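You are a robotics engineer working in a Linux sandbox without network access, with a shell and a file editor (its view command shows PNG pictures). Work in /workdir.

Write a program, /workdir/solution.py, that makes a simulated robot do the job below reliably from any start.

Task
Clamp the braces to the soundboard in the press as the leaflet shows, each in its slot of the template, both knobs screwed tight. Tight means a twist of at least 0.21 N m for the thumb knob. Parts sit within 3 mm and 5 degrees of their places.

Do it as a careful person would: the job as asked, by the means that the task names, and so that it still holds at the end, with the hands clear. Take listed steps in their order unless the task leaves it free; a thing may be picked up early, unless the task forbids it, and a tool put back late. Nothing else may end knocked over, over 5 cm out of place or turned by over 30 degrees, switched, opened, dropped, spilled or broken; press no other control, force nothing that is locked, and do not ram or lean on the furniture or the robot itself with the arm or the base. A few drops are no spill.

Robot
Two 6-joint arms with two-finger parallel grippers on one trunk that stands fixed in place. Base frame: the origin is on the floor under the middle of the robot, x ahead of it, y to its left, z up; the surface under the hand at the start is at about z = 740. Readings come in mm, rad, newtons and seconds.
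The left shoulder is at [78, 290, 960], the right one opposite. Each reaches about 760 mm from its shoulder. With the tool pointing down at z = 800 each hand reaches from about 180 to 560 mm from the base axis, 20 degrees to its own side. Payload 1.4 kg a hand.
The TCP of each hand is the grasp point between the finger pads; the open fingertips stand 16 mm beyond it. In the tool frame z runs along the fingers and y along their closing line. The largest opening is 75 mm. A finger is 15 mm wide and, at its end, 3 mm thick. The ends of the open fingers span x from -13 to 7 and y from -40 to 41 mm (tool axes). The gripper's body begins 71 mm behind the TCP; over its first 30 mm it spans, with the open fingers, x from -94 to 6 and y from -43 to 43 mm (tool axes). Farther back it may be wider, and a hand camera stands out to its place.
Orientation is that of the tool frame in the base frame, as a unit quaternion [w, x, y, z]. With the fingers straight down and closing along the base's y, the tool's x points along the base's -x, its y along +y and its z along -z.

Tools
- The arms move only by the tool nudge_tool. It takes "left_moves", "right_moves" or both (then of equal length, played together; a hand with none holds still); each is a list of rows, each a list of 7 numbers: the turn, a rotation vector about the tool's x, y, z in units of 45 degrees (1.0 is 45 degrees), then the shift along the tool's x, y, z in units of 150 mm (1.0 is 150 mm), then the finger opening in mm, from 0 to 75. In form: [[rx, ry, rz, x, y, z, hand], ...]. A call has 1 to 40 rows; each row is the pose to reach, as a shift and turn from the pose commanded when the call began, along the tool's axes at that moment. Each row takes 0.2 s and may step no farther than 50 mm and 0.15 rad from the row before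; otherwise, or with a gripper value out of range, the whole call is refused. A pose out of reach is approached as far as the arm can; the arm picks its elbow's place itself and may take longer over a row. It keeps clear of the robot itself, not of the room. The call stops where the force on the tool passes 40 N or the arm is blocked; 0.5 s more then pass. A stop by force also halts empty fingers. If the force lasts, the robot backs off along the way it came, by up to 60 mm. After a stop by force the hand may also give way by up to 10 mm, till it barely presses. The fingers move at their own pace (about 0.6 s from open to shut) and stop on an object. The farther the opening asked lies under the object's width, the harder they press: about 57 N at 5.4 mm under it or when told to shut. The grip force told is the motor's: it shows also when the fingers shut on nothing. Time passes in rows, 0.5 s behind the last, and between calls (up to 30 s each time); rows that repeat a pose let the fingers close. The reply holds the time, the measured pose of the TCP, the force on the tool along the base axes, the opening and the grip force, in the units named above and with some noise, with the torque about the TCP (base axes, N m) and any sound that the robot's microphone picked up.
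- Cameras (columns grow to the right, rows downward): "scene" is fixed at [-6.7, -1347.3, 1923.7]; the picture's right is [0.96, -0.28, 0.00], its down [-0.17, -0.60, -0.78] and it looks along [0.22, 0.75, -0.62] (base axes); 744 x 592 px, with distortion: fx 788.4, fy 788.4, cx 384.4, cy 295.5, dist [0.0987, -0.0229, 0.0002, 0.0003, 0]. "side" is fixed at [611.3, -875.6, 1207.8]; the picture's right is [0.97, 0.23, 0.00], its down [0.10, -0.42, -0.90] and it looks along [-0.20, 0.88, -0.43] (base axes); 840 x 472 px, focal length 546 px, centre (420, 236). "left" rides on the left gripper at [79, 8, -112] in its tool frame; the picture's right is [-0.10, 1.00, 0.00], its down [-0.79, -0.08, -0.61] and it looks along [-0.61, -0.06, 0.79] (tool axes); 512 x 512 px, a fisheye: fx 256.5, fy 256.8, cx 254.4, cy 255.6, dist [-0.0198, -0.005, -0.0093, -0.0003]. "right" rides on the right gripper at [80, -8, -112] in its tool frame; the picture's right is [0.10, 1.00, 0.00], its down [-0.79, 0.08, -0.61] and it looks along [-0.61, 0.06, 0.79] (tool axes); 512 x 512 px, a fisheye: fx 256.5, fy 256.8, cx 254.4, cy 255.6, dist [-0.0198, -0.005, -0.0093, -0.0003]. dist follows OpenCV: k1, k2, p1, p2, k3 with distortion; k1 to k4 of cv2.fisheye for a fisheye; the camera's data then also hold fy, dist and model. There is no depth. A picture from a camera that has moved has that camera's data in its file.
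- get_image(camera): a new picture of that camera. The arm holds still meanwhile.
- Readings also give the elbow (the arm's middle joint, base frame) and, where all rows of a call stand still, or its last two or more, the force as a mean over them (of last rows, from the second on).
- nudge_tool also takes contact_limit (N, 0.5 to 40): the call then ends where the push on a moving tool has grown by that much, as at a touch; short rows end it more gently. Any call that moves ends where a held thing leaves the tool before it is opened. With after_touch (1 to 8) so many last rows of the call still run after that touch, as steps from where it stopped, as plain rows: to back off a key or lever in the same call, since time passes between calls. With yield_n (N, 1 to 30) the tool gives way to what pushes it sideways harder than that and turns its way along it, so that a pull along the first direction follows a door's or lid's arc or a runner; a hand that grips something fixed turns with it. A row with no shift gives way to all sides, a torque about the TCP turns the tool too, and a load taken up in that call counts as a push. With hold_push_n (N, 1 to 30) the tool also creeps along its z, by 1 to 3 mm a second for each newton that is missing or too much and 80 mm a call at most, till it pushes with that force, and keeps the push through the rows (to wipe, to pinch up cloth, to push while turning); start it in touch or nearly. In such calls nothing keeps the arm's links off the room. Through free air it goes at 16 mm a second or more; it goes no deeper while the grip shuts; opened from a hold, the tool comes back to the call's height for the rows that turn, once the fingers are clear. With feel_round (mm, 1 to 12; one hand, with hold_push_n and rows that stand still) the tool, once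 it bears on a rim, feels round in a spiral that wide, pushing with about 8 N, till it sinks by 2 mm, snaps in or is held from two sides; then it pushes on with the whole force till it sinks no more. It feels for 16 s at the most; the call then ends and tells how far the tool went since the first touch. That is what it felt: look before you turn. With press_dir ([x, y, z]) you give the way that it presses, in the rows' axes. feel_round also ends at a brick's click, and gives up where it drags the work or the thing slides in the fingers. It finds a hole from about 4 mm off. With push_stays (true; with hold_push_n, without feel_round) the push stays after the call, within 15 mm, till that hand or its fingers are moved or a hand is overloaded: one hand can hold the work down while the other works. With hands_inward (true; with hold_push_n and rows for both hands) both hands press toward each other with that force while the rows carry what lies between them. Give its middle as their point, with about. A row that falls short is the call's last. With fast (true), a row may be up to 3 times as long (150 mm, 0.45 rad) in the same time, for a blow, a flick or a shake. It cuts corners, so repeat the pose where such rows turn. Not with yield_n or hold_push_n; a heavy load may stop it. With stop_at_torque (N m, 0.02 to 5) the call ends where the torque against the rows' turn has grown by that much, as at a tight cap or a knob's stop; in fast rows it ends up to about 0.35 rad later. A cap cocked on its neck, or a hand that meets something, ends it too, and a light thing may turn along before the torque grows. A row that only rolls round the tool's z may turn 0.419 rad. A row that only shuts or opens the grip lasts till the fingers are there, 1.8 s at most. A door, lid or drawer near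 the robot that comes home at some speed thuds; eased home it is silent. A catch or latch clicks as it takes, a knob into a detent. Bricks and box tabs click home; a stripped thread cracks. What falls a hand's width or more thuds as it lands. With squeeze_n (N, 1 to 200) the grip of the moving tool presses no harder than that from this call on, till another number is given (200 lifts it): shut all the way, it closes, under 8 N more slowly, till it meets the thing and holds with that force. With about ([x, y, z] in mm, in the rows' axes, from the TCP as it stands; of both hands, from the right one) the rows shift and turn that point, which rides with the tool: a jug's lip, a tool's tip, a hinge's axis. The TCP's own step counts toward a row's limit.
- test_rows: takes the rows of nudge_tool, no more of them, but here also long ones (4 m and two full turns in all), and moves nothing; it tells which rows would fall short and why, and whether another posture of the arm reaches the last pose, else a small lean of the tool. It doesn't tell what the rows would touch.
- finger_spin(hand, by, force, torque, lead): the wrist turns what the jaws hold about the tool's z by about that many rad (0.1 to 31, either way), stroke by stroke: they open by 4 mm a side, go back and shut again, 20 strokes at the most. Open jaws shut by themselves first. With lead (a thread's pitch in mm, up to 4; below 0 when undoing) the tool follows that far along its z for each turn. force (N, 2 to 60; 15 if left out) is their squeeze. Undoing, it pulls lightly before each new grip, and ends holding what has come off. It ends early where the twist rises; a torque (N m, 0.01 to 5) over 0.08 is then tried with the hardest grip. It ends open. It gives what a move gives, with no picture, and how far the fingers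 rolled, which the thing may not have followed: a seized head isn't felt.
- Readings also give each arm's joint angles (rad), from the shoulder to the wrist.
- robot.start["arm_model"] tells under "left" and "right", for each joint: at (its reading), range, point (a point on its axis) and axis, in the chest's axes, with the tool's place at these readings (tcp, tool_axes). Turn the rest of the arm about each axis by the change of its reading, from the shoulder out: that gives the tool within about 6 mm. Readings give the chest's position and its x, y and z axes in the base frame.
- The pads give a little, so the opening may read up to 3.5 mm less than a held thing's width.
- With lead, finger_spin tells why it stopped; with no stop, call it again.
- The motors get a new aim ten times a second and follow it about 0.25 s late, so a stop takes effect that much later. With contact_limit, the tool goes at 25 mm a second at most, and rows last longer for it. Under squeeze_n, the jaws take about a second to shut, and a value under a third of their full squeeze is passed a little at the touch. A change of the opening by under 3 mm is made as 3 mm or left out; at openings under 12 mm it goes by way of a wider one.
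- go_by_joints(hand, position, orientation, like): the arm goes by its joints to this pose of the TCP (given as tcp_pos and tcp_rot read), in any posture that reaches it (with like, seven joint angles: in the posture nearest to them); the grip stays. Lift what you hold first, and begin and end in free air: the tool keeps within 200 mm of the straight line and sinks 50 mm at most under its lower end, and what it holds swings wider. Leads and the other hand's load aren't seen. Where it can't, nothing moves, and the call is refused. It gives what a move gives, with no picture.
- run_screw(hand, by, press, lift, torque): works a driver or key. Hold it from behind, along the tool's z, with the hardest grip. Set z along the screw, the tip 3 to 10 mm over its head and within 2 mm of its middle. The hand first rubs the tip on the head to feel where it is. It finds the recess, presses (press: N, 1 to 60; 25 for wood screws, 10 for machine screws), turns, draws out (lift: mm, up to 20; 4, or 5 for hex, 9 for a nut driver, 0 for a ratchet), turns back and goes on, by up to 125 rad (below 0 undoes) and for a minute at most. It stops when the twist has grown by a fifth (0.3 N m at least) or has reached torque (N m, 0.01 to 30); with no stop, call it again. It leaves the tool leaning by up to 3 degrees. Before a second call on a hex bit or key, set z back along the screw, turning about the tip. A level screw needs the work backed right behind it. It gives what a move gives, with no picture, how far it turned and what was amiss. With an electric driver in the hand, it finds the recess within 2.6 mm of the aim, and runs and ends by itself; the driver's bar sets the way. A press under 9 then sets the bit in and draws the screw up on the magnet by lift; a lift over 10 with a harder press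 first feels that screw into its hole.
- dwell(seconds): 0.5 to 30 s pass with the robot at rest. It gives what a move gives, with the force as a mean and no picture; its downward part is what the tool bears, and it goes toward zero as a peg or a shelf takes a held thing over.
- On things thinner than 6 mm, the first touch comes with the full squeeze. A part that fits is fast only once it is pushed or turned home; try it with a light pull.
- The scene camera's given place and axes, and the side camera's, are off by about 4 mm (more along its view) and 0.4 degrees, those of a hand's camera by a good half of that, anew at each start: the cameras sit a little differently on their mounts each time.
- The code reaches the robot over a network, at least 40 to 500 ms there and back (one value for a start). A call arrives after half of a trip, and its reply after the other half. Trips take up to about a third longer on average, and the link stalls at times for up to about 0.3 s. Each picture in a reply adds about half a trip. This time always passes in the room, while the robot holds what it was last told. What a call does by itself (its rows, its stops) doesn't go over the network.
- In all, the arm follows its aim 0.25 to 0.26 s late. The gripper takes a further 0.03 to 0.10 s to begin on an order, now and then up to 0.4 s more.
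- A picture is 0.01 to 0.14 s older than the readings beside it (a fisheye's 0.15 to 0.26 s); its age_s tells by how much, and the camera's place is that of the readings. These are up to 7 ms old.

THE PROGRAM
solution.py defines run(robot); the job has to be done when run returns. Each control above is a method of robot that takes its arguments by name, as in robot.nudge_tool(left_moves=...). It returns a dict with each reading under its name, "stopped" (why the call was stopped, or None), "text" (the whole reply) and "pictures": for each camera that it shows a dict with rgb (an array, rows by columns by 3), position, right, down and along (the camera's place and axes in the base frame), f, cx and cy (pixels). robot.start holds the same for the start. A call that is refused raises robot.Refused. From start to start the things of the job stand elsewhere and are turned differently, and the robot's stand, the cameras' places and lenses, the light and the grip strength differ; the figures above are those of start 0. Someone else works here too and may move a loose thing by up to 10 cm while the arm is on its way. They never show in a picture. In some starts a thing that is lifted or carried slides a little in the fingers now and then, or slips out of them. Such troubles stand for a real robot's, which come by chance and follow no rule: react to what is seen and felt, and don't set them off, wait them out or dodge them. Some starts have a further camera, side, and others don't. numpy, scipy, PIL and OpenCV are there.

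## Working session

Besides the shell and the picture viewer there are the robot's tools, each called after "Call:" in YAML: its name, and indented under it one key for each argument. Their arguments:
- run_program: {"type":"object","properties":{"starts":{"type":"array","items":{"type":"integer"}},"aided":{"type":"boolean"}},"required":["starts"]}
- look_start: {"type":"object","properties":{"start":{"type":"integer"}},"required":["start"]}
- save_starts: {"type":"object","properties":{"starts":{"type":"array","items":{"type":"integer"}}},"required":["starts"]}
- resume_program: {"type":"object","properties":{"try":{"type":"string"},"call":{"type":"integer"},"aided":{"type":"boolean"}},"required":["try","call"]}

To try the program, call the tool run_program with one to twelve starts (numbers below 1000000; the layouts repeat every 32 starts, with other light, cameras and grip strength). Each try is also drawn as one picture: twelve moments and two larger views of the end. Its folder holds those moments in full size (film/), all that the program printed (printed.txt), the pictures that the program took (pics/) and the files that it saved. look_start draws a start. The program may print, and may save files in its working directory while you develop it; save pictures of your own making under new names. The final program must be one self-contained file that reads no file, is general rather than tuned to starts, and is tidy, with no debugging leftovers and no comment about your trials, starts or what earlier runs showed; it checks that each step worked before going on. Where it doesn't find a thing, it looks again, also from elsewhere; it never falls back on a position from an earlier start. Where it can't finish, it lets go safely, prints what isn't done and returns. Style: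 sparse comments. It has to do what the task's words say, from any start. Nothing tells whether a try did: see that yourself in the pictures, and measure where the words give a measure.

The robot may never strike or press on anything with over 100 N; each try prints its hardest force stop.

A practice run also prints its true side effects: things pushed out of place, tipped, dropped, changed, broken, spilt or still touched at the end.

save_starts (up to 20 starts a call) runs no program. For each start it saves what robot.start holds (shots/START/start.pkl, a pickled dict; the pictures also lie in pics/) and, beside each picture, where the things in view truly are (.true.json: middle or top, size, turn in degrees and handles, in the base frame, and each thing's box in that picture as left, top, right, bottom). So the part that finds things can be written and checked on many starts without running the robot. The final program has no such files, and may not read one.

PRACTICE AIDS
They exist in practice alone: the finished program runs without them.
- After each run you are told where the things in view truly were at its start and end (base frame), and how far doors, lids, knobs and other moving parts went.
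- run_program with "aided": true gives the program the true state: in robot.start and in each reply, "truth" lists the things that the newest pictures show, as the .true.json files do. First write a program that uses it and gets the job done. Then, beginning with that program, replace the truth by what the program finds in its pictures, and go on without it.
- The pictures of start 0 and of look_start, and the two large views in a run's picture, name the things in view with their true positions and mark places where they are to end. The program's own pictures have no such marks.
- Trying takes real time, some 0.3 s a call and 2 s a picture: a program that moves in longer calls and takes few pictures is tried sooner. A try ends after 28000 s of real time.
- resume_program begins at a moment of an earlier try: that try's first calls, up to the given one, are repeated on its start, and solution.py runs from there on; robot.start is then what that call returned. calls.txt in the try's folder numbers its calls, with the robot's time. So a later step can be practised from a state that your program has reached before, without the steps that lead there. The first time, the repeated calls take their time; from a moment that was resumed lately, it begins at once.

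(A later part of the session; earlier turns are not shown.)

View /tmp/v.png

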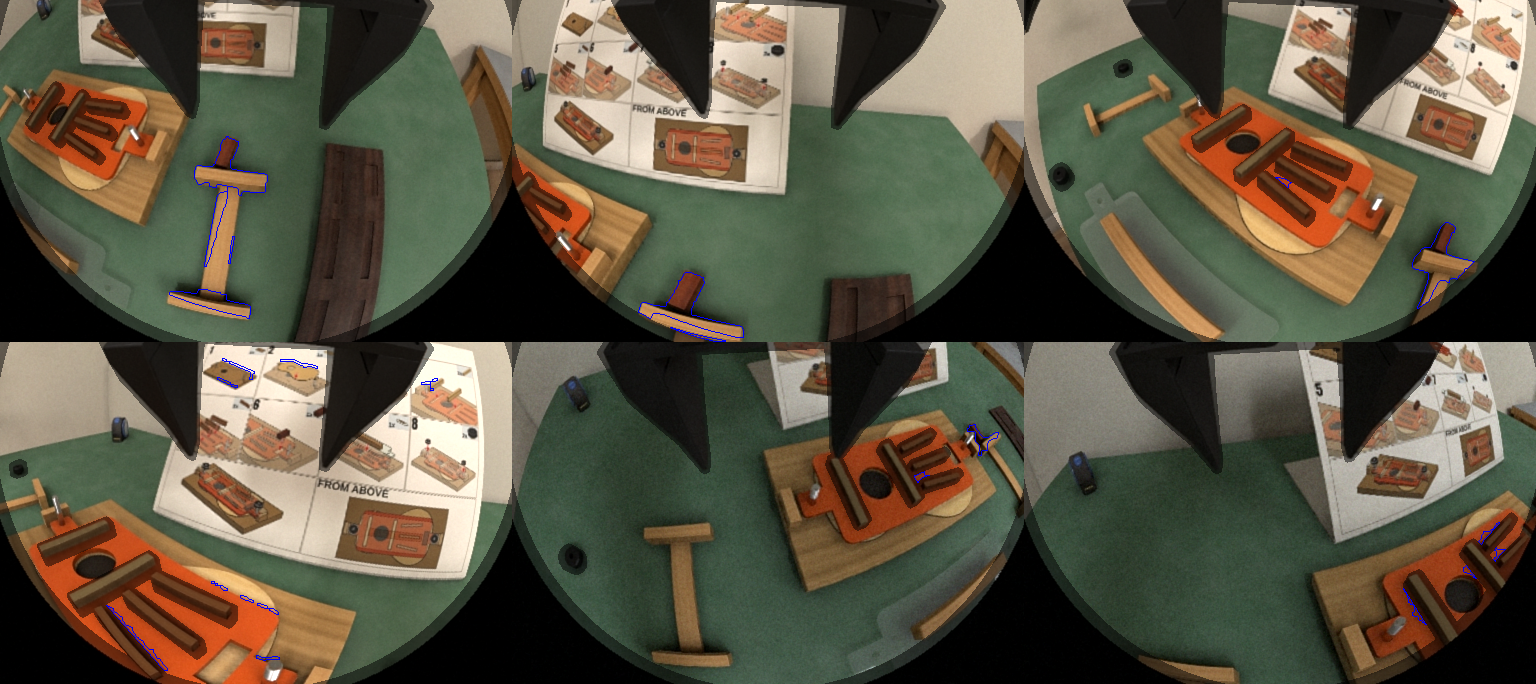

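```bash
cd /workdir; cat mk.sh; wc -l src/*; ls; cat src/i_job.py
```

```text
#!/bin/bash
# mk.sh [x7[,more]] [checkpoint]
cd /workdir; cat src/*.py > solution.py
if [ -n "$1" ]; then cat dev/hook.py >> solution.py; for f in ${1//,/ }; do cat dev/$f.py >> solution.py; done; fi
if [ -n "$2" ]; then python3 - "$2" <<'PY'
import sys,zlib,base64,pickle
d=open('runs/'+sys.argv[1],'rb').read(); print('resume at call',pickle.loads(d)[0])
open('solution.py','a').write('\nSTATE = %r\n'%base64.b64encode(zlib.compress(d)))
PY
fi
python3 -m py_compile solution.py && wc -l solution.py
python3 -m pyflakes solution.py 2>/dev/null | head
  194 src/a_geom.py
  200 src/b_vision.py
  162 src/c_shapes.py
  255 src/d_arm.py
  175 src/e_find.py
  194 src/f_bench.py
  161 src/g_plan.py
  316 src/h_hands.py
  343 src/i_job.py
 2000 total
__pycache__
dev
mk.sh
old
pics
runs
shots
solution.py
src
start0
t1.py
t2.py
v1.png


# The job

HALF_TURN = flat(yaw=np.pi)
MEETING = shift(400, 0, TABLE + 120)  # where one hand passes a brace to the other
PLACES = [(x, y) for y in (-490, -250, -10, 230, 480) for x in (310, 490, 670)]
CUES = {BOARD: wooden, TEMPLATE: orange, CAUL: wooden}


class Job(Hands):

    def __init__(self, robot):
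        super().__init__(robot)
        self.plates, self.before, self.work = {}, {}, None

    def survey(self):
        x, y = self.press.X[:2, 3]
        for hand, shape in (('right', TEMPLATE), ('left', BOARD)):
            if shape not in self.plates:
                places = [(x + ahead, y + SIDE[hand] * aside) for aside in (280, 420) for ahead in (-70, -200, 50)]
                pic, fit = self.find(self.arm(hand), shape, TABLE + 24, CUES[shape], places)
                self.learn(pic, fit, TABLE + 24)
                self.plates[shape] = Thing(shape, levelled(fit.X, TABLE + 24))
                self.rests[shape] = Thing(REST, levelled(fit.X, TABLE))
                self.things += [self.plates[shape], self.rests[shape]]
        pic, fit = self.find(self.nearer((x, y)), CAUL, TABLE, wooden, [(x - 185, y), (x - 185, y + 80), (x - 185, y - 80)])
        self.plates[CAUL] = Thing(CAUL, levelled(fit.X, TABLE))
        self.things.append(self.plates[CAUL])

    def look_over(self):
        """Scans the whole table, and keeps the pictures to tell later where a dropped brace has got to."""
        self.before = {place: self.glance(place) for place in PLACES}
        for pic in self.before.values():
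            self.scan(pic)

    def look_for(self, name):
        for turn, place in itertools.product((0, 45, -45), PLACES[::-1 if name == KNOB.name else 1]):
            if not self.loose(name):
                self.scan(self.glance(place, turn=turn))
        if not self.loose(name):
            raise Trouble(f'no {name} is to be seen')

    def inspect(self, thing):
        """Takes a close look at a small part; gives it as it is now seen."""
        self.work = thing
        self.forget(thing)
        for turn in (0, 40):
            near = [t for t in self.scan(self.glance(thing.X[:3, 3], 200, turn)) if t.shape.name == thing.shape.name]
            if near:
                return min(near, key=lambda t: apart(t.X, thing.X))
        raise Trouble(f'the {thing.shape.name} is not where it was')

    def choose(self, name, targets):
        """The loose part of this name that is handiest for the targets."""
        def cost(thing):
            move = best_move(self.models, UPRIGHT.get(name, KNOB).grasps, thing.X, targets, self.boxes([thing]), 20, 1.0)
            return (move.cost if move else 20) + 5 * (thing.trust < .58) + 30 * (thing.shape in LYING.values())

        astray = [t for t in self.loose(name) if self.on_press(t.X)]
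        if astray:
            return astray[0]
        self.look_for(name)
        return self.inspect(min(self.loose(name), key=cost))

    def fetch(self, thing, targets, rise, models=None):
        """Takes a thing by a grasp that suits one of the targets, putting it down on the way where that helps."""
        self.work, models = thing, models or self.models
        for stops in range(4):
            boxes = self.boxes([thing])
            move = direct = best_move(models, thing.shape.grasps, thing.X, targets, boxes, rise, 1.0)
            if not direct or direct.cost > 3 + 2 * stops:
                spots = [X for X in self.spots(thing) if np.abs(apply(X, HOLES) - apply(thing.X, HOLES)).max() > 15]
                detour = spots and best_detour(models, thing.shape, thing.X, spots, targets, boxes, rise)
                if detour and (not direct or detour.cost + 1 + 2 * stops < direct.cost):
                    move = detour
            if not move:
                break
            arm = self.arm(move.hand)
            if not self.on_press(thing.X):
                thing.origin = thing.X
            self.take(arm, thing, move.grasp)
            if move is direct:
                return arm, move.to
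            self.put(arm, move.to)
        raise Trouble(f'the {thing.shape.name} cannot be reached')

    def lay_plate(self, shape, z):
        thing = self.work = self.plates[shape]
        places = [shift(z=z)] + [shift(z=z) @ HALF_TURN] * (shape is CAUL)
        place = min(places, key=lambda T: abs(yaw_of(inv(self.press.X @ T) @ thing.X)))
        holes = apply(inv(self.press.X @ place) @ thing.X, HOLES) - HOLES
        arm = self.arms[self.busy]
        if np.abs(holes[:, :2]).max() > 8 or holes[:, 2].max() + z > STUD_TOP - 3:
            arm, X = self.fetch(thing, [self.press.X @ T for T in places], STUD_TOP + 8 - z)
            place = inv(self.press.X) @ X
            self.slide_down(arm, place, self.onto_studs(arm, place))
        for _ in range(3):
            if self.proud(arm, thing, self.press, place, (0, SHANK_TOP - z)) < 4.3:
                return self.settled(thing, self.press.X @ place)
            move = best_move(self.models, shape.grasps, thing.X, [self.press.X @ place], self.boxes([thing]), 10, 1.0)
            if not move:
                break
            arm = self.arm(move.hand)
            self.take(arm, thing, move.grasp, 0)
            self.slide_down(arm, place, self.over(arm, self.press))
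        raise Trouble(f'the {shape.name} hangs on the studs')

    def lay_caul(self):
        """Lays the caul; where that would stretch the arms too far, the press is drawn a little nearer first."""
        def handy(press):
            strains = efforts(self.models, CAUL.grasps, [press @ shift(z=CAUL_LEVEL)], 35)
            return (strains + [g.cost for g in CAUL.grasps]).min() < 3.3

        while not handy(self.press.X) and apart(self.press.X, self.press.origin) < 30 and not self.on_press(self.plates[CAUL].X):
            hand = self.nearer(self.press.X[:3, 3]).hand
            self.draw_press(next((d for d in range(20, 60, 5) if handy(drawn(self.press.X, hand, d - 8))), 60))
        self.lay_plate(CAUL, CAUL_LEVEL)

    def settled(self, thing, X):
        thing.X, self.work = X, None
        self.stack.append(thing)

    def foot_of(self, thing):
        """Looks at a lying brace from the side, bringing it nearer if need be; tells to which side its foot is."""
        views = [Grasp((0, 0), 77, way * 90 * DEG, tilt, 0, 0, (45 - tilt) / 5) for way in (1, -1) for tilt in (45, 40, 35)]
        for _ in range(3):
            move = best_move(self.models, views, thing.X, [thing.X], self.boxes(), 0)
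            if move:
                arm = self.arm(move.hand)
                arm.opening = 75.0
                self.travel(arm, arm.model.solve(thing.X @ move.grasp.G))
                return foot_side(*self.sight(arm, thing), thing.shape)
            spots = [X for X in self.spots(thing) if takeable(self.models, views[::3], X, PLINTH)[1].min(initial=9) < 1]
            self.put(*self.fetch(thing, spots, 20))
        raise Trouble(f'the foot of the {thing.shape.name} is not to be seen')

    def stand_up(self, thing):
        """Stands a lying brace on its foot: one hand offers it by an end, and the other takes it at right angles."""
        self.work = thing
        foot, giver = self.foot_of(thing), self.nearer(thing.X[:3, 3])
        taker, side = next(arm for arm in self.arms.values() if arm is not giver), SIDE[giver.hand]
        turn, (length, width, height) = flat(yaw=np.pi * (foot != side)), SIZES[thing.shape.name]
        X = self.fetch(thing, [MEETING @ pose(rx(-side * 45 * DEG)) @ turn], 20, [giver.model])[1]
        self.travel(giver, giver.model.solve(X @ inv(thing.X)))
        self.feel(giver, giver.look(), spread(.2, .4))
        upright = Thing(UPRIGHT[thing.shape.name], giver.tool() @ thing.X @ turn @ pose(rx(side * 90 * DEG), (0, side * height / 2, width / 2)))
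        grasp = Grasp((length / 2 - 54, 0), 6, 0, 10, width, 24)
        try:
            self.travel(taker, taker.model.solve(upright.X @ shift(z=80) @ grasp.G))
            if not self.seize(taker, upright, grasp):
                raise Trouble(f'the fingers missed the {thing.shape.name}')
        finally:
            done, self.busy = (giver, taker.hand) if taker.held else (taker, giver.hand)
            done.held = None
            done.grip(45)
            done.follow(done.line(done.tool() @ shift(z=-60)), .3)
            self.park(done)
        self.work, upright.origin = upright, thing.origin
        self.feel(taker, taker.look(), spread(1, 1.5))
        self.put(taker, self.spot_for(taker))
        return self.inspect(upright)

    def set_brace(self, name, slot):
        template = self.plates[TEMPLATE]
        targets = [template.X @ slot, template.X @ slot @ HALF_TURN]
        thing = self.choose(name, targets)
        while thing.shape is not UPRIGHT[name]:
            thing = self.stand_up(thing)
        arm, X = self.fetch(thing, targets, 20)
        place = inv(template.X) @ X
        self.insert(arm, template, place, TEMPLATE.top)
        self.let_go(arm, X, 8)
        if self.proud(arm, thing, template, place) > 2.2:
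            raise Trouble(f'the {name} is not down in its slot')
        self.settled(thing, X)

    def start_knob(self, x):
        targets = [self.press.X @ flat(x, 0, THREAD_TOP, yaw) for yaw in np.arange(0, 360, 15) * DEG]
        self.scan(self.glance(self.plates[CAUL].origin[:3, 3]))  # the caul may have hidden one
        thing = self.choose(KNOB.name, targets)
        arm, X = self.fetch(thing, targets, 20)
        place = inv(self.press.X) @ X
        self.insert(arm, self.press, place, STUD_TOP - THREAD_TOP)
        self.let_go(arm, X, 10)
        if self.proud(arm, thing, self.press, place) > 6:
            raise Trouble('the knob is not on its stud')
        thing.turns, thing.idle, thing.tight = 0, [.08], False
        self.settled(thing, X)

    def tighten(self, x):
        """Screws the knob on this stud down, stroke by stroke, till the twist tells that it is tight."""
        place = shift(x, 0, CAUL_TOP)
        knob = min(self.stack, key=lambda t: apart(t.X, self.press.X @ place))
        seat = (self.press.X @ place)[:3, 3]
        hand, grasp, start, end = best_sweep(self.models, seat, self.boxes([knob, self.press]))
        arm = self.arm(hand)
        arm.opening = grasp.opening
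        self.travel(arm, arm.model.solve(shift(z=30) @ flat(*seat, start) @ grasp.G))
        seat = (self.base_in(arm.look(), self.press) @ place)[:3, 3]
        ready = flat(*seat, start) @ grasp.G
        arm.follow(arm.line(ready), .3)
        squeeze = 22
        while True:
            arm.settle(ready, 1.5, tries=2)
            arm.grip(0, squeeze_n=squeeze)
            if not 25 < arm.width < 35:
                raise Trouble('the fingers missed the knob')
            knob.turns += (start - end) / (2 * np.pi)
            step = 4 * DEG if knob.tight else 15 * DEG if knob.turns > 5.1 else start - end
            most = self.turn_knob(arm, seat, grasp, start, end, step, knob.idle)
            knob.tight = most > .17
            if most >= TIGHT:
                break
            if knob.turns > 14:
                raise Trouble('the knob does not get tight')
            squeeze = min(squeeze + 6 * knob.tight, 50)
        arm.rise(30)
        if self.proud(arm, knob, self.press, place) > 3.5:
            raise Trouble('the knob is tight before it is down')

    def strays(self, lost):
        """Poses of the things that have newly come to lie on the table and may be the lost brace, the likeliest first."""
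        name, found = lost.shape.name, []
        size, known = SIZES[name][0], [t for t in self.things if t.shape in SMALL and t not in self.loose(name)]
        fixtures = np.vstack([t.boxes() for t in known] + [rest.boxes()[:2] for rest in self.rests.values()])
        for place, before in self.before.items():
            pic = self.uncovered(self.glance(place), known, 3)
            for patch in arrivals(pic, before):
                X, length, width = self.resting(pic, patch)
                far, ends = np.linalg.norm(pic.T[:3, 3] - X[:3, 3]), apply(X, np.outer([1, -1], [.4 * length, 0, 0]))
                fringe = any(all(clearance(end[None], box[None], 0) < 10 for end in ends) for box in fixtures)
                if .45 * size < length < size + 25 and 6 < width < 36 and far < 450 and X[0, 3] > 170 and not fringe:
                    found.append((abs(length - size - 4) + far / 10 + apart(X, lost.X) / 12 - 25 * stuff(pic)[name][patch > 0].mean(), X))
        return [X for _, X in sorted(found, key=lambda f: f[0])]

    def clear_stray(self, lost):
        """Takes a brace that lies anyhow, on or against something, to the free mat."""
        name = lost.shape.name
        for X in self.strays(lost)[:2]:
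            thing, doubles = Thing(LYING.get(name, UPRIGHT[name]), X), [t for t in self.loose(name) if apart(t.X, X) < 20]
            spots = sorted(self.spots(thing), key=lambda spot: apart(spot, X))[:1200]
            move = best_move(self.models, stray_grasps(SIZES[name][0]), X, spots, self.boxes(doubles))
            if move:
                arm = self.arm(move.hand)
                arm.opening = move.grasp.opening
                self.travel(arm, arm.model.solve(shift(z=45) @ X @ move.grasp.A))
                if self.seize(arm, thing, move.grasp, 10):
                    self.forget(*doubles)
                    arm.rise(55, .3)
                    return self.put(arm, shift(z=move.grasp.proud) @ move.to)

    def find_plate(self, thing):
        """Looks for a plate around the place where it was last, and on the studs."""
        point, shape, loose = thing.X[:3, 3], thing.shape, spread(np.array([8, 8, 5]), np.array([10, 10, 15]))
        known = [thing.X] + [self.press.X @ shift(z=z) for z in (8, SHANK_TOP, STUD_TOP)]
        known += [levelled(thing.X, z) @ shift(0, y) for z in (TABLE + 5, TABLE + 30, TABLE + 55) for y in (-25, 0, 25)]
        for step in ((0, 0), (-70, 0), (0, 90), (0, -90), (70, 0)):
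            pic = self.view(self.nearer(point), np.r_[point[:2] + step, TABLE + 24], 340, 10)
            starts = known + [X for z in (0, 25, 50) for X in guesses(pic, shape, TABLE + z, pale if shape is BOARD else CUES[shape], 3)]
            fit = max((fit_at(pic, shape.edges, X, loose) for X in starts), key=lambda f: f.good * f.share)
            if fit.share > .55 and fit.good > len(shape.edges.P) / 8:
                thing.X = fit.X
                return self.things.append(thing)
        raise Trouble(f'the {shape.name} is not to be seen')

    def find_again(self, thing, trial):
        if thing.shape is KNOB and thing in self.things and self.on_press(thing.X):
            return
        self.forget(thing)
        if thing.shape not in SMALL:
            return self.find_plate(thing)
        name, count = thing.shape.name, len(self.loose(thing.shape.name))
        self.scan(self.glance(thing.X[:3, 3]))
        if name in SIZES and (trial > 1 or len(self.loose(name)) <= count):
            self.clear_stray(thing)

    def spot_for(self, arm):
        """A handy place on the mat for the small part that this arm holds."""
        thing, spots = arm.held, self.spots(arm.held)
        costs = efforts([arm.model], [thing.grasp], [*spots, thing.origin])[0, :-1, 0] + [apart(X, arm.tool()) / 300 for X in spots]
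        free = (spots[k] for k in np.argsort(costs) if np.isfinite(costs[k]) and hand_clear(spots[k] @ thing.grasp.G, thing.grasp.opening, self.boxes()))
        return next(free, thing.origin)

    def free_hand(self):
        """Lifts the hand clear and puts down what it still holds."""
        arm = self.arms[self.busy]
        if arm.held and not arm.holds():
            arm.held.X, arm.held = arm.tool() @ arm.held.X, None
        if not arm.held:
            arm.grip(max(arm.opening, arm.width + 8))
        if arm.tool()[2, 3] < TABLE + 130:
            arm.rise(55)
        arm.anchor()
        if arm.held:
            self.put(arm, self.spot_for(arm) if arm.held.shape in SMALL else arm.held.origin)

    def recover(self, trial):
        self.free_hand()
        if self.stack:
            with contextlib.suppress(Trouble):
                self.track_press(self.arms[self.busy])
        if self.work:
            self.find_again(self.work, trial)

    def steps(self):
        yield 'finding the press', self.find_press, ()
        yield 'finding the plates', self.survey, ()
        yield 'the soundboard', self.lay_plate, (BOARD, 0)
        yield 'the template', self.lay_plate, (TEMPLATE, BOARD.top)
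        yield 'finding the small parts', self.look_over, ()
        for name, slots in SLOTS.items():
            for k, slot in enumerate(slots, 1):
                yield f'{name} {k}', self.set_brace, (name, slot)
        yield 'the caul', self.lay_caul, ()
        for words, x in (('left', STUD), ('right', -STUD)):
            yield f'putting on the {words} knob', self.start_knob, (x,)
        for words, x in (('tightening the left', STUD), ('tightening the right', -STUD), ('rechecking the left', STUD)):
            yield f'{words} knob', self.tighten, (x,)

    def attempt(self, step, args, refused):
        for trial in range(10):
            try:
                if trial:
                    self.recover(trial)
                step(*args)
                return True
            except (Trouble, refused) as trouble:
                print('Trouble:', trouble)
        return False

    def withdraw(self):
        self.free_hand()
        self.park(self.arms[self.busy])


def run(robot):
    job = Job(robot)
    steps = list(job.steps())
    while steps and job.attempt(*steps[0][1:], robot.Refused):
        steps.pop(0)
    job.attempt(job.withdraw, (), robot.Refused)
    print('Not done: ' + ', '.join(words for words, _, _ in steps) if steps else 'The braces are clamped and both knobs are tight.')
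```

```bash
cd /workdir; cat src/e_find.py src/f_bench.py
```

```text
# Finding things

def table_green(pic):
    img = pic.img[pic.free > 0]
    green = img[(img[:, 1] > 1.12 * img[:, 0]) & (img[:, 1] > 1.05 * img[:, 2])]
    return np.median(green, 0) if len(green) > 300 else np.array([55.0, 85.0, 60.0])


def ramp(value, middle, half):
    return np.clip((value - middle) / half, -1, 1)


def orange(img, green):
    return ramp((img[..., 0] - img[..., 1]) / (img[..., 0] + img[..., 1] + 30), .24, .06)


def wooden(img, green):
    return np.minimum(ramp((img[..., 0] - img[..., 1]) / green[1], .12, .12), -orange(img, green))


def pale(img, green):
    red, level, blue = np.log((img + 4) / (green + 4)).transpose(2, 0, 1)
    return np.minimum(ramp(level - 2 * (red - blue), -.78, .15), ramp(red - level, .28, .06))


def stencil(shape, yaw, cell):
    """Weights that like the shape's colour within its outline and dislike it around and in its holes."""
    half = int((np.linalg.norm(shape.outline, axis=1).max() + 16) / cell)

    def filled(polys):
        mask = np.zeros((2 * half + 1,) * 2, np.uint8)
        cv2.fillPoly(mask, [np.round((p @ rz(yaw)[:2, :2].T / cell + half) * 8).astype(np.int32) for p in polys], 1, shift=3)
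        return mask

    body, holes = filled([shape.outline]), filled(shape.holes)
    around = cv2.dilate(body, np.ones((7, 7), np.uint8)) - body
    return sum(k * m.astype(np.float32) / max(1, m.sum()) for k, m in ((.5, body - holes), (-.35, around), (-.15, holes)))


def guesses(pic, shape, z, cue, count=4, cell=4.0):
    """The most likely level poses of a large thing that stands at height z."""
    xs, ys = np.arange(100, 900, cell), np.arange(-760, 760, cell)
    img, seen = pic.ortho(shift(z=z + shape.top), xs, ys)
    votes = (cue(img, table_green(pic)) * seen).astype(np.float32)
    found = []
    for yaw in np.arange(0, 360, 6) * DEG:
        _, score, _, (i, j) = cv2.minMaxLoc(cv2.filter2D(votes, -1, stencil(shape, yaw, cell), borderType=cv2.BORDER_CONSTANT))
        found.append((score, flat(xs[i], ys[j], z, yaw)))
    best = []
    for score, X in sorted(found, key=lambda f: -f[0]):
        if score > .3 and all(apart(X, B) > 25 or abs(yaw_of(inv(B) @ X)) > 20 * DEG for B in best):
            best.append(X)
    return best[:count]


def fit_at(pic, edges, X, doubt):
    """Fits edges near the pose X in the room; the fit's X is the pose as this arm's model sees it."""
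    fit = Fit(pic, edges, inv(pic.T) @ X, doubt + carried(pic.cov, inv(X)))
    fit.X = pic.T @ fit.C
    return fit


def on_table(move, turn, height=.3):
    return spread(np.array([.1, .1, turn]), np.array([move, move, height]))


def levelled(X, z):
    return flat(X[0, 3], X[1, 3], z, yaw_of(X))


def search(pic, shape, z, cue):
    fits = [fit_at(pic, shape.edges, X, on_table(5, 3)) for X in guesses(pic, shape, z, cue)]
    fits = [f for f in fits if f.share > .55 and f.good > .25 * len(shape.edges.P) / 2]
    return max(fits, key=lambda f: f.good * f.share, default=None)


# Redness and blueness of the things, as logarithms against the mat's colour.
PALETTE = {'mat': [(0, 0), (.06, -.08)], 'knob': [(.24, .17)], 'holder': [(.45, .12), (.56, .04)], 'template': [(1.15, -.9)],
           'cross brace': [(.38, -.12), (.46, -.27)], 'fan brace': [(.62, -.23), (.69, -.38), (.78, -.6)],
           'tail block': [(.8, -.05), (.92, -.18), (1.02, -.35)]}


def stuff(pic):
    """For each name in the palette, the pixels that have its colour."""
    img = np.log((cv2.GaussianBlur(pic.img, (0, 0), .9) + 4) / (table_green(pic) + 4)).astype(np.float32)
    red, blue = img[..., 0] - img[..., 1], img[..., 2] - img[..., 1]
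    gaps = np.array([np.min([(red - r) ** 2 + (blue - b) ** 2 for r, b in hues], 0) for hues in PALETTE.values()])
    nearest = gaps.argmin(0)
    masks = {name: (nearest == k).astype(np.uint8) for k, name in enumerate(PALETTE)}
    masks['knob'] &= img[..., 1] < 0
    return masks


def moments(pic, pixels, z):
    """Level pose, length and width of a patch that is taken to lie at height z."""
    P = pic.on_plane(pixels, z)[:, :2]
    spreads, axes = np.linalg.eigh(np.cov(P.T))
    return flat(*P.mean(0), z, np.arctan2(axes[1, 1], axes[0, 1])), *np.sqrt(12 * np.abs(spreads[::-1]))


def patches(pic, mask):
    mask = cv2.morphologyEx(cv2.morphologyEx(mask, cv2.MORPH_OPEN, np.ones((3, 3))), cv2.MORPH_CLOSE, np.ones((5, 5)))
    count, labels, stats, _ = cv2.connectedComponentsWithStats(mask & pic.free, connectivity=4)
    return [(labels == k).astype(np.uint8) for k in range(1, count) if 50 < stats[k, 4] < 20000]


def judged(pic, masks, shape, fit):
    """Gives a fit its merit: how well the shape's colour fills its silhouette and ends there, and how its top's edges agree."""
    body = pic.shadow(shape.lumps, fit.C)
    inner, rim, outer = (op(body, np.ones((k, k))) & pic.free for op, k in ((cv2.erode, 3), (cv2.dilate, 5), (cv2.dilate, 11)))
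    fit.shape, fit.merit, around = shape, 0.0, outer - rim
    if fit.good >= 15 and inner.sum() > 20:
        filled, spilt = ((masks[shape.name] & part).sum() / inner.sum() for part in (inner, around))
        top = fit.hits[shape.edges.P[fit.seen, 2] > shape.top - 1]
        fit.merit = (.55 * filled + .35 * top.sum() / max(1, len(top)) + .1 * fit.share - 1.5 * spilt) * (.35 + .65 * (body & pic.free).sum() / body.sum())
        ground = masks['mat'] if shape is KNOB else masks['mat'] | masks['holder']
        fit.merit *= min(1, .3 + (ground & around).sum() / max(1, around.sum()))
    return fit


def fit_patch(pic, masks, shape, patch):
    """Fits a small part, on the mat or in the holder, to a patch of its colour."""
    around = cv2.dilate(patch, np.ones((9, 9)))
    in_holder = shape.name in SIZES and (around & masks['holder']).sum() > 1.5 * (around & masks['mat']).sum()
    z, doubt = (TABLE + 4, 1.2) if in_holder else (TABLE, .4)
    goal = moments(pic, cv2.findNonZero(patch), z + shape.top / 2)[0]
    X = levelled(goal, z)
    for _ in range(3):
        body = pic.shadow(shape.lumps, inv(pic.T) @ X) & pic.free
        if body.sum() > 20:
            now = moments(pic, cv2.findNonZero(body), z + shape.top / 2)[0]
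            turn = (yaw_of(goal) - yaw_of(now) + np.pi / 2) % np.pi - np.pi / 2
            X = shift(*goal[:3, 3] - now[:3, 3]) @ X @ flat(yaw=turn * (shape is not KNOB))
    return judged(pic, masks, shape, fit_at(pic, shape.edges, X, on_table(1.5, 2, doubt)))


def foot_side(pic, fit, shape):
    """Whether a lying brace, seen from its side, has its foot towards +y or -y: the chamfer there makes a second crease."""
    eye, ys, misfits = inv(fit.C)[:3, 3], np.arange(-11, 12.5, .25), {}
    near, run = np.sign(eye[1]), (abs(eye[1]) - 8) / (eye[2] - shape.top)
    profile = pic.ortho(fit.X @ shift(z=shape.top), np.arange(-24, 25.), near * ys)[0].mean(1)
    for foot, steps in ((near, [-7.7, 8.3 - FOOT[1], 8.1 + FOOT[0] * run]), (-near, [-7.5, 8.1])):
        bands = [np.c_[np.ones(len(ys)), np.tanh((ys[:, None] - steps - offset) / blur)] for offset in np.arange(-2, 2, .1) for blur in (.7, .9, 1.1, 1.3)]
        misfits[foot] = len(steps) * min(np.linalg.lstsq(B, profile, rcond=None)[1].sum() for B in bands)
    return min(misfits, key=misfits.get)


def find_small(pic, masks):
    fits = []
    for name in [KNOB.name, *SIZES]:
        for patch in patches(pic, masks[name]):
            X, length, width = moments(pic, cv2.findNonZero(patch), TABLE + 10)
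            if X[0, 3] > 170 and np.linalg.norm(pic.T[:3, 3] - X[:3, 3]) < 480 and width < 55:
                fits += [fit_patch(pic, masks, s, patch) for s in SMALL if s.name == name and .45 < length / np.ptp(s.outline[:, 0]) < 1.9]
    kept = []
    for fit in sorted(fits, key=lambda f: -f.merit):
        if fit.merit > .55 and all(apart(fit.X, k.X) > 14 for k in kept):
            kept.append(fit)
    return kept


def arrivals(pic, before):
    """The patches where something lies that an earlier picture from the same place did not show."""
    def tones(img):
        red, green, blue = cv2.split(np.log(cv2.GaussianBlur(img, (0, 0), .9) + 12))
        return cv2.merge([red - green, blue - green, .35 * green])

    grid = np.indices(pic.free.shape)[::-1].transpose(1, 2, 0)
    uv = before.project(pic.on_plane(grid, TABLE + 20)).reshape(grid.shape)
    now, then, near, masks = tones(pic.img), tones(before.sample(uv)), np.ones((3, 3)), stuff(pic)
    then += np.median((now - then)[pic.free > 0], 0)
    differs = np.linalg.norm(now - np.clip(now, cv2.erode(then, near), cv2.dilate(then, near)), axis=2) > .07
    return patches(pic, differs & before.sample(uv, before.free, cv2.INTER_NEAREST) & ~(masks['mat'] | masks['holder']))


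# The bench

class Thing:
    def __init__(self, shape, X, trust=1.0):
        self.shape, self.X, self.origin, self.trust = shape, X, X, trust

    def top(self):
        return self.X[2, 3] + self.shape.top

    def boxes(self):
        B = self.shape.boxes
        centres = apply(self.X, np.c_[B[:, :2], B[:, 4]])
        return np.c_[centres[:, :2], np.full(len(B), yaw_of(self.X)), B[:, 2:4], centres[:, 2]]


MAP_X, MAP_Y = np.arange(200, 800, 4.0), np.arange(-700, 700, 4.0)
PLINTH = np.array([[0, 0, 0, 183, 438, 890], [60, 300, 0, 75, 75, 1050], [60, -300, 0, 75, 75, 1050]])


def clearance(points, boxes, floor=TABLE):
    """The least distance of points from the floor and from upright boxes (x, y, yaw, half length, half width, top)."""
    d = points[:, None, :2] - boxes[:, :2]
    c, s = np.cos(boxes[:, 2]), np.sin(boxes[:, 2])
    outside = np.stack([np.abs(d[..., 0] * c + d[..., 1] * s) - boxes[:, 3], np.abs(d[..., 1] * c - d[..., 0] * s) - boxes[:, 4], points[:, 2:] - boxes[:, 5]])
    gap = np.linalg.norm(np.maximum(outside, 0), axis=0) + np.minimum(outside.max(0), 0)
    return min(gap.min(initial=1e3), points[:, 2].min() - floor)


def hand_points(opening):
    return np.vstack(finger_lumps(opening) + BODY + [CAMERA])


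def bearing(hand, point):
    return np.arctan2(point[1] - SHOULDER[hand][1], point[0] - SHOULDER[hand][0])


class Bench:
    """What is known of the table, and how the arms get about and look at it."""

    def __init__(self, robot):
        self.arms = {hand: Arm(robot, hand) for hand in SIDE}
        self.things, self.stack, self.views, self.rests, self.press, self.busy = [], [], [], {}, None, None
        self.models = [arm.model for arm in self.arms.values()]
        self.mat = np.zeros((len(MAP_Y), len(MAP_X)), bool)

    def boxes(self, but=()):
        return np.vstack([PLINTH] + [t.boxes() for t in self.things if t not in but])

    def forget(self, *things):
        self.things = [t for t in self.things if t not in things]

    def arm(self, hand):
        """The arm that is to work now; the other one makes room."""
        if self.busy not in (None, hand):
            self.park(self.arms[self.busy])
        self.busy = hand
        return self.arms[hand]

    def nearer(self, point):
        return self.arm('left' if point[1] > 0 else 'right')

    def park(self, arm):
        side = SIDE[arm.hand]
        self.travel(arm, arm.model.solve(pose(pointing(side * 45 * DEG), (270, side * 510, 940))))

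    def travel(self, arm, q, pace=1.0):
        """Goes to joint angles by a way that is high enough."""
        points = hand_points(arm.opening)
        if arm.held:
            points = np.vstack([points, apply(arm.held.X, np.vstack(arm.held.shape.lumps)[::3])])
        boxes, floor = self.boxes(), TABLE + (35 if self.press else 80)

        def above(q, lift):
            return arm.model.solve(shift(z=lift) @ arm.model.tool(q)) if lift else q

        def room(q):
            return clearance(apply(arm.model.tool(q), points), boxes, floor)

        ends = [next((above(end, lift) for lift in range(0, 160, 10) if room(above(end, lift)) > 22), end) for end in (arm.q, q)]
        for lift in range(0, 150, 20):
            a, b = above(ends[0], lift), above(ends[1], lift)
            if min(room(between) for between in np.linspace(a, b, 3 + int(np.abs(a - b).max() / .08))) > 18:
                break
        path, last = [], arm.q
        for q in (ends[0], a, b, ends[1], q):
            if np.abs(q - last).max() > 1e-4:
                way = np.sign(q - last) * (np.abs(q - last) > .5 * DEG)
                path.append(arm.led(q, way))
                last = q
        arm.send(path + path[-1:] * 2 + [arm.led(last)], pace)

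    def view(self, arm, point, far=330.0, tilt=0.0, turn=0.0, lean=0.0):
        """Takes a picture of a point from that far off; angles in degrees from the arm's own direction."""
        x, y = self.press.X[:2, 3] if self.press else (485, 0)
        shunned = np.vstack([PLINTH, [x + 290, y, 0, 110, 340, TABLE + 265]])  # the leaflet stands behind the press

        def flaw(T):
            q, spare = joints(arm.hand, T)
            return max(0, 10 - spare) + max(0, q[3] - Q_MAX[3]) / DEG + max(0, 25 - clearance(apply(T, hand_points(75)), shunned))

        turns = [pointing(bearing(arm.hand, point), angle * DEG, lean * DEG) @ rz(-turn * DEG) for angle in [*np.arange(tilt, 50, 5), -10, -20]]
        poses = [pose(R, point - R @ (MOUNT[arm.hand][:3, 3] + far * np.array([-.17, 0, .985]))) for R in turns]
        arm.opening = 75.0
        self.travel(arm, arm.model.solve(min(poses, key=flaw)))
        return arm.look()

    def glance(self, point, far=290.0, turn=0.0):
        return self.view(self.nearer(point), np.r_[point[:2], TABLE + 8], far, 0, turn)

    def learn(self, pic, fit, z=None):
        self.views.append((pic.hand, pic.q, fit, z))
        self.press.X = calibrate({hand: arm.model for hand, arm in self.arms.items()}, self.views, self.press.X)
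        self.arms[pic.hand].place_camera(pic)
        fit.X = pic.T @ fit.C

    def find(self, arm, shape, z, cue, places):
        for place in places:
            pic = self.view(arm, np.array([*place, z]), 350, 10)
            fit = search(pic, shape, z, cue)
            if fit:
                return pic, fit
        raise Trouble(f'the {shape.name} is not to be seen')

    def find_press(self):
        """Finds the press, and calibrates both arms on views of it."""
        for arm in self.arms.values():
            arm.anchor()
            self.park(arm)
        for hand, side in SIDE.items():
            arm = self.arm(hand)
            places = [(x, y * side) for y in (30, 200, -130) for x in (520, 400, 620)]
            pic, fit = self.find(arm, PRESS, TABLE + 24, wooden, ([self.press.X[:2, 3]] if self.press else []) + places)
            if not self.press:
                self.press = Thing(PRESS, levelled(fit.X, TABLE + 24))
                self.things.append(self.press)
            self.learn(pic, fit)
            for far, tilt, turn, lean, y in ((270, 5, -65, 0, 0), (240, 25, -25, 18, -30), (250, 0, 0, 0, 80), (240, 30, 30, -18, 0), (270, 5, 65, 0, 30)):
                pic = self.view(arm, self.press.X[:3, 3] + [0, y * side, 0], far, tilt, turn, lean)
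                fit = fit_at(pic, PRESS.edges, self.press.X, on_table(1, .3))
                if fit.share > .7 and fit.good > 150:
                    self.learn(pic, fit)

    def uncovered(self, pic, things, grow=2):
        arm = self.arms[pic.hand]
        for thing in things:
            C = inv(arm.model.eye()) @ thing.X if thing is arm.held else inv(pic.T) @ thing.X
            pic = pic.without(pic.shadow(thing.shape.lumps, C, grow))
        return pic

    def loose(self, name=None):
        return [t for t in self.things if t.shape in SMALL and t not in self.stack and name in (None, t.shape.name)]

    def scan(self, pic):
        """Notes the free mat and the small parts in a picture; gives those that it shows best so far."""
        masks = stuff(pic)
        self.mat |= pic.without(1 - masks['mat']).ortho(shift(z=TABLE), MAP_X, MAP_Y)[1]
        pic = self.uncovered(pic, [t for t in self.things if t not in self.loose()], 3)
        found = []
        for fit in find_small(pic, masks):
            thing = Thing(fit.shape, fit.X, fit.merit - np.linalg.norm(fit.C[:3, 3]) / 2500)
            rivals = [t for t in self.loose() if apart(t.X, thing.X) < 22]
            if all(t.trust < thing.trust for t in rivals):
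                self.forget(*rivals)
                self.things.append(thing)
                found.append(thing)
        return found

    def resting(self, pic, patch):
        """Level pose, length and width of a patch, followed down the line of sight till it rests on something."""
        boxes = self.boxes(self.loose())
        for z in np.arange(TABLE + 44, TABLE - 1, -1):
            X, length, width = moments(pic, cv2.findNonZero(patch), z + 6)
            if sum(clearance(apply(X, [(x * length, 0, -6)]), boxes) < .5 for x in np.linspace(-.45, .45, 7)) > 1:
                break
        return levelled(X, z), length, width

    def spots(self, thing):
        """Poses where a thing could be put down: a plate on its rest or crosswise on the press, a small part on the free mat."""
        shape, spots = thing.shape, []
        rim = lifted(resample(shape.outline, 15)[0], 0)
        if shape in self.rests:
            spots = [self.rests[shape].X @ flat(x, 0, REST.top, yaw * DEG) for x in (0, -30, -55) for yaw in (0, 20, -20)]
            spots = [X for X in spots if clearance(apply(X, rim), self.press.boxes()) > 6]
        if shape is TEMPLATE:
            spots += [self.press.X @ flat(0, 25, BOARD.top, yaw * DEG) for yaw in (-50, -70, -90)]
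        if shape in SMALL:
            room, boxes = cv2.distanceTransform(self.mat.astype(np.uint8), cv2.DIST_L2, 5) * 4, self.boxes([thing])
            for x, y, yaw in itertools.product(MAP_X[15:110:8], MAP_Y[25:-25:8], np.arange(0, 60 if shape is KNOB else 360, 20) * DEG):
                P = apply(flat(x, y, TABLE + 5, yaw), rim)
                if room[tuple(((P[:, 1::-1] - (MAP_Y[0], MAP_X[0])) // 4).astype(int).T)].min() > 21 and clearance(P, boxes, 0) > 21:
                    spots.append(flat(x, y, TABLE, yaw))
        return spots
```

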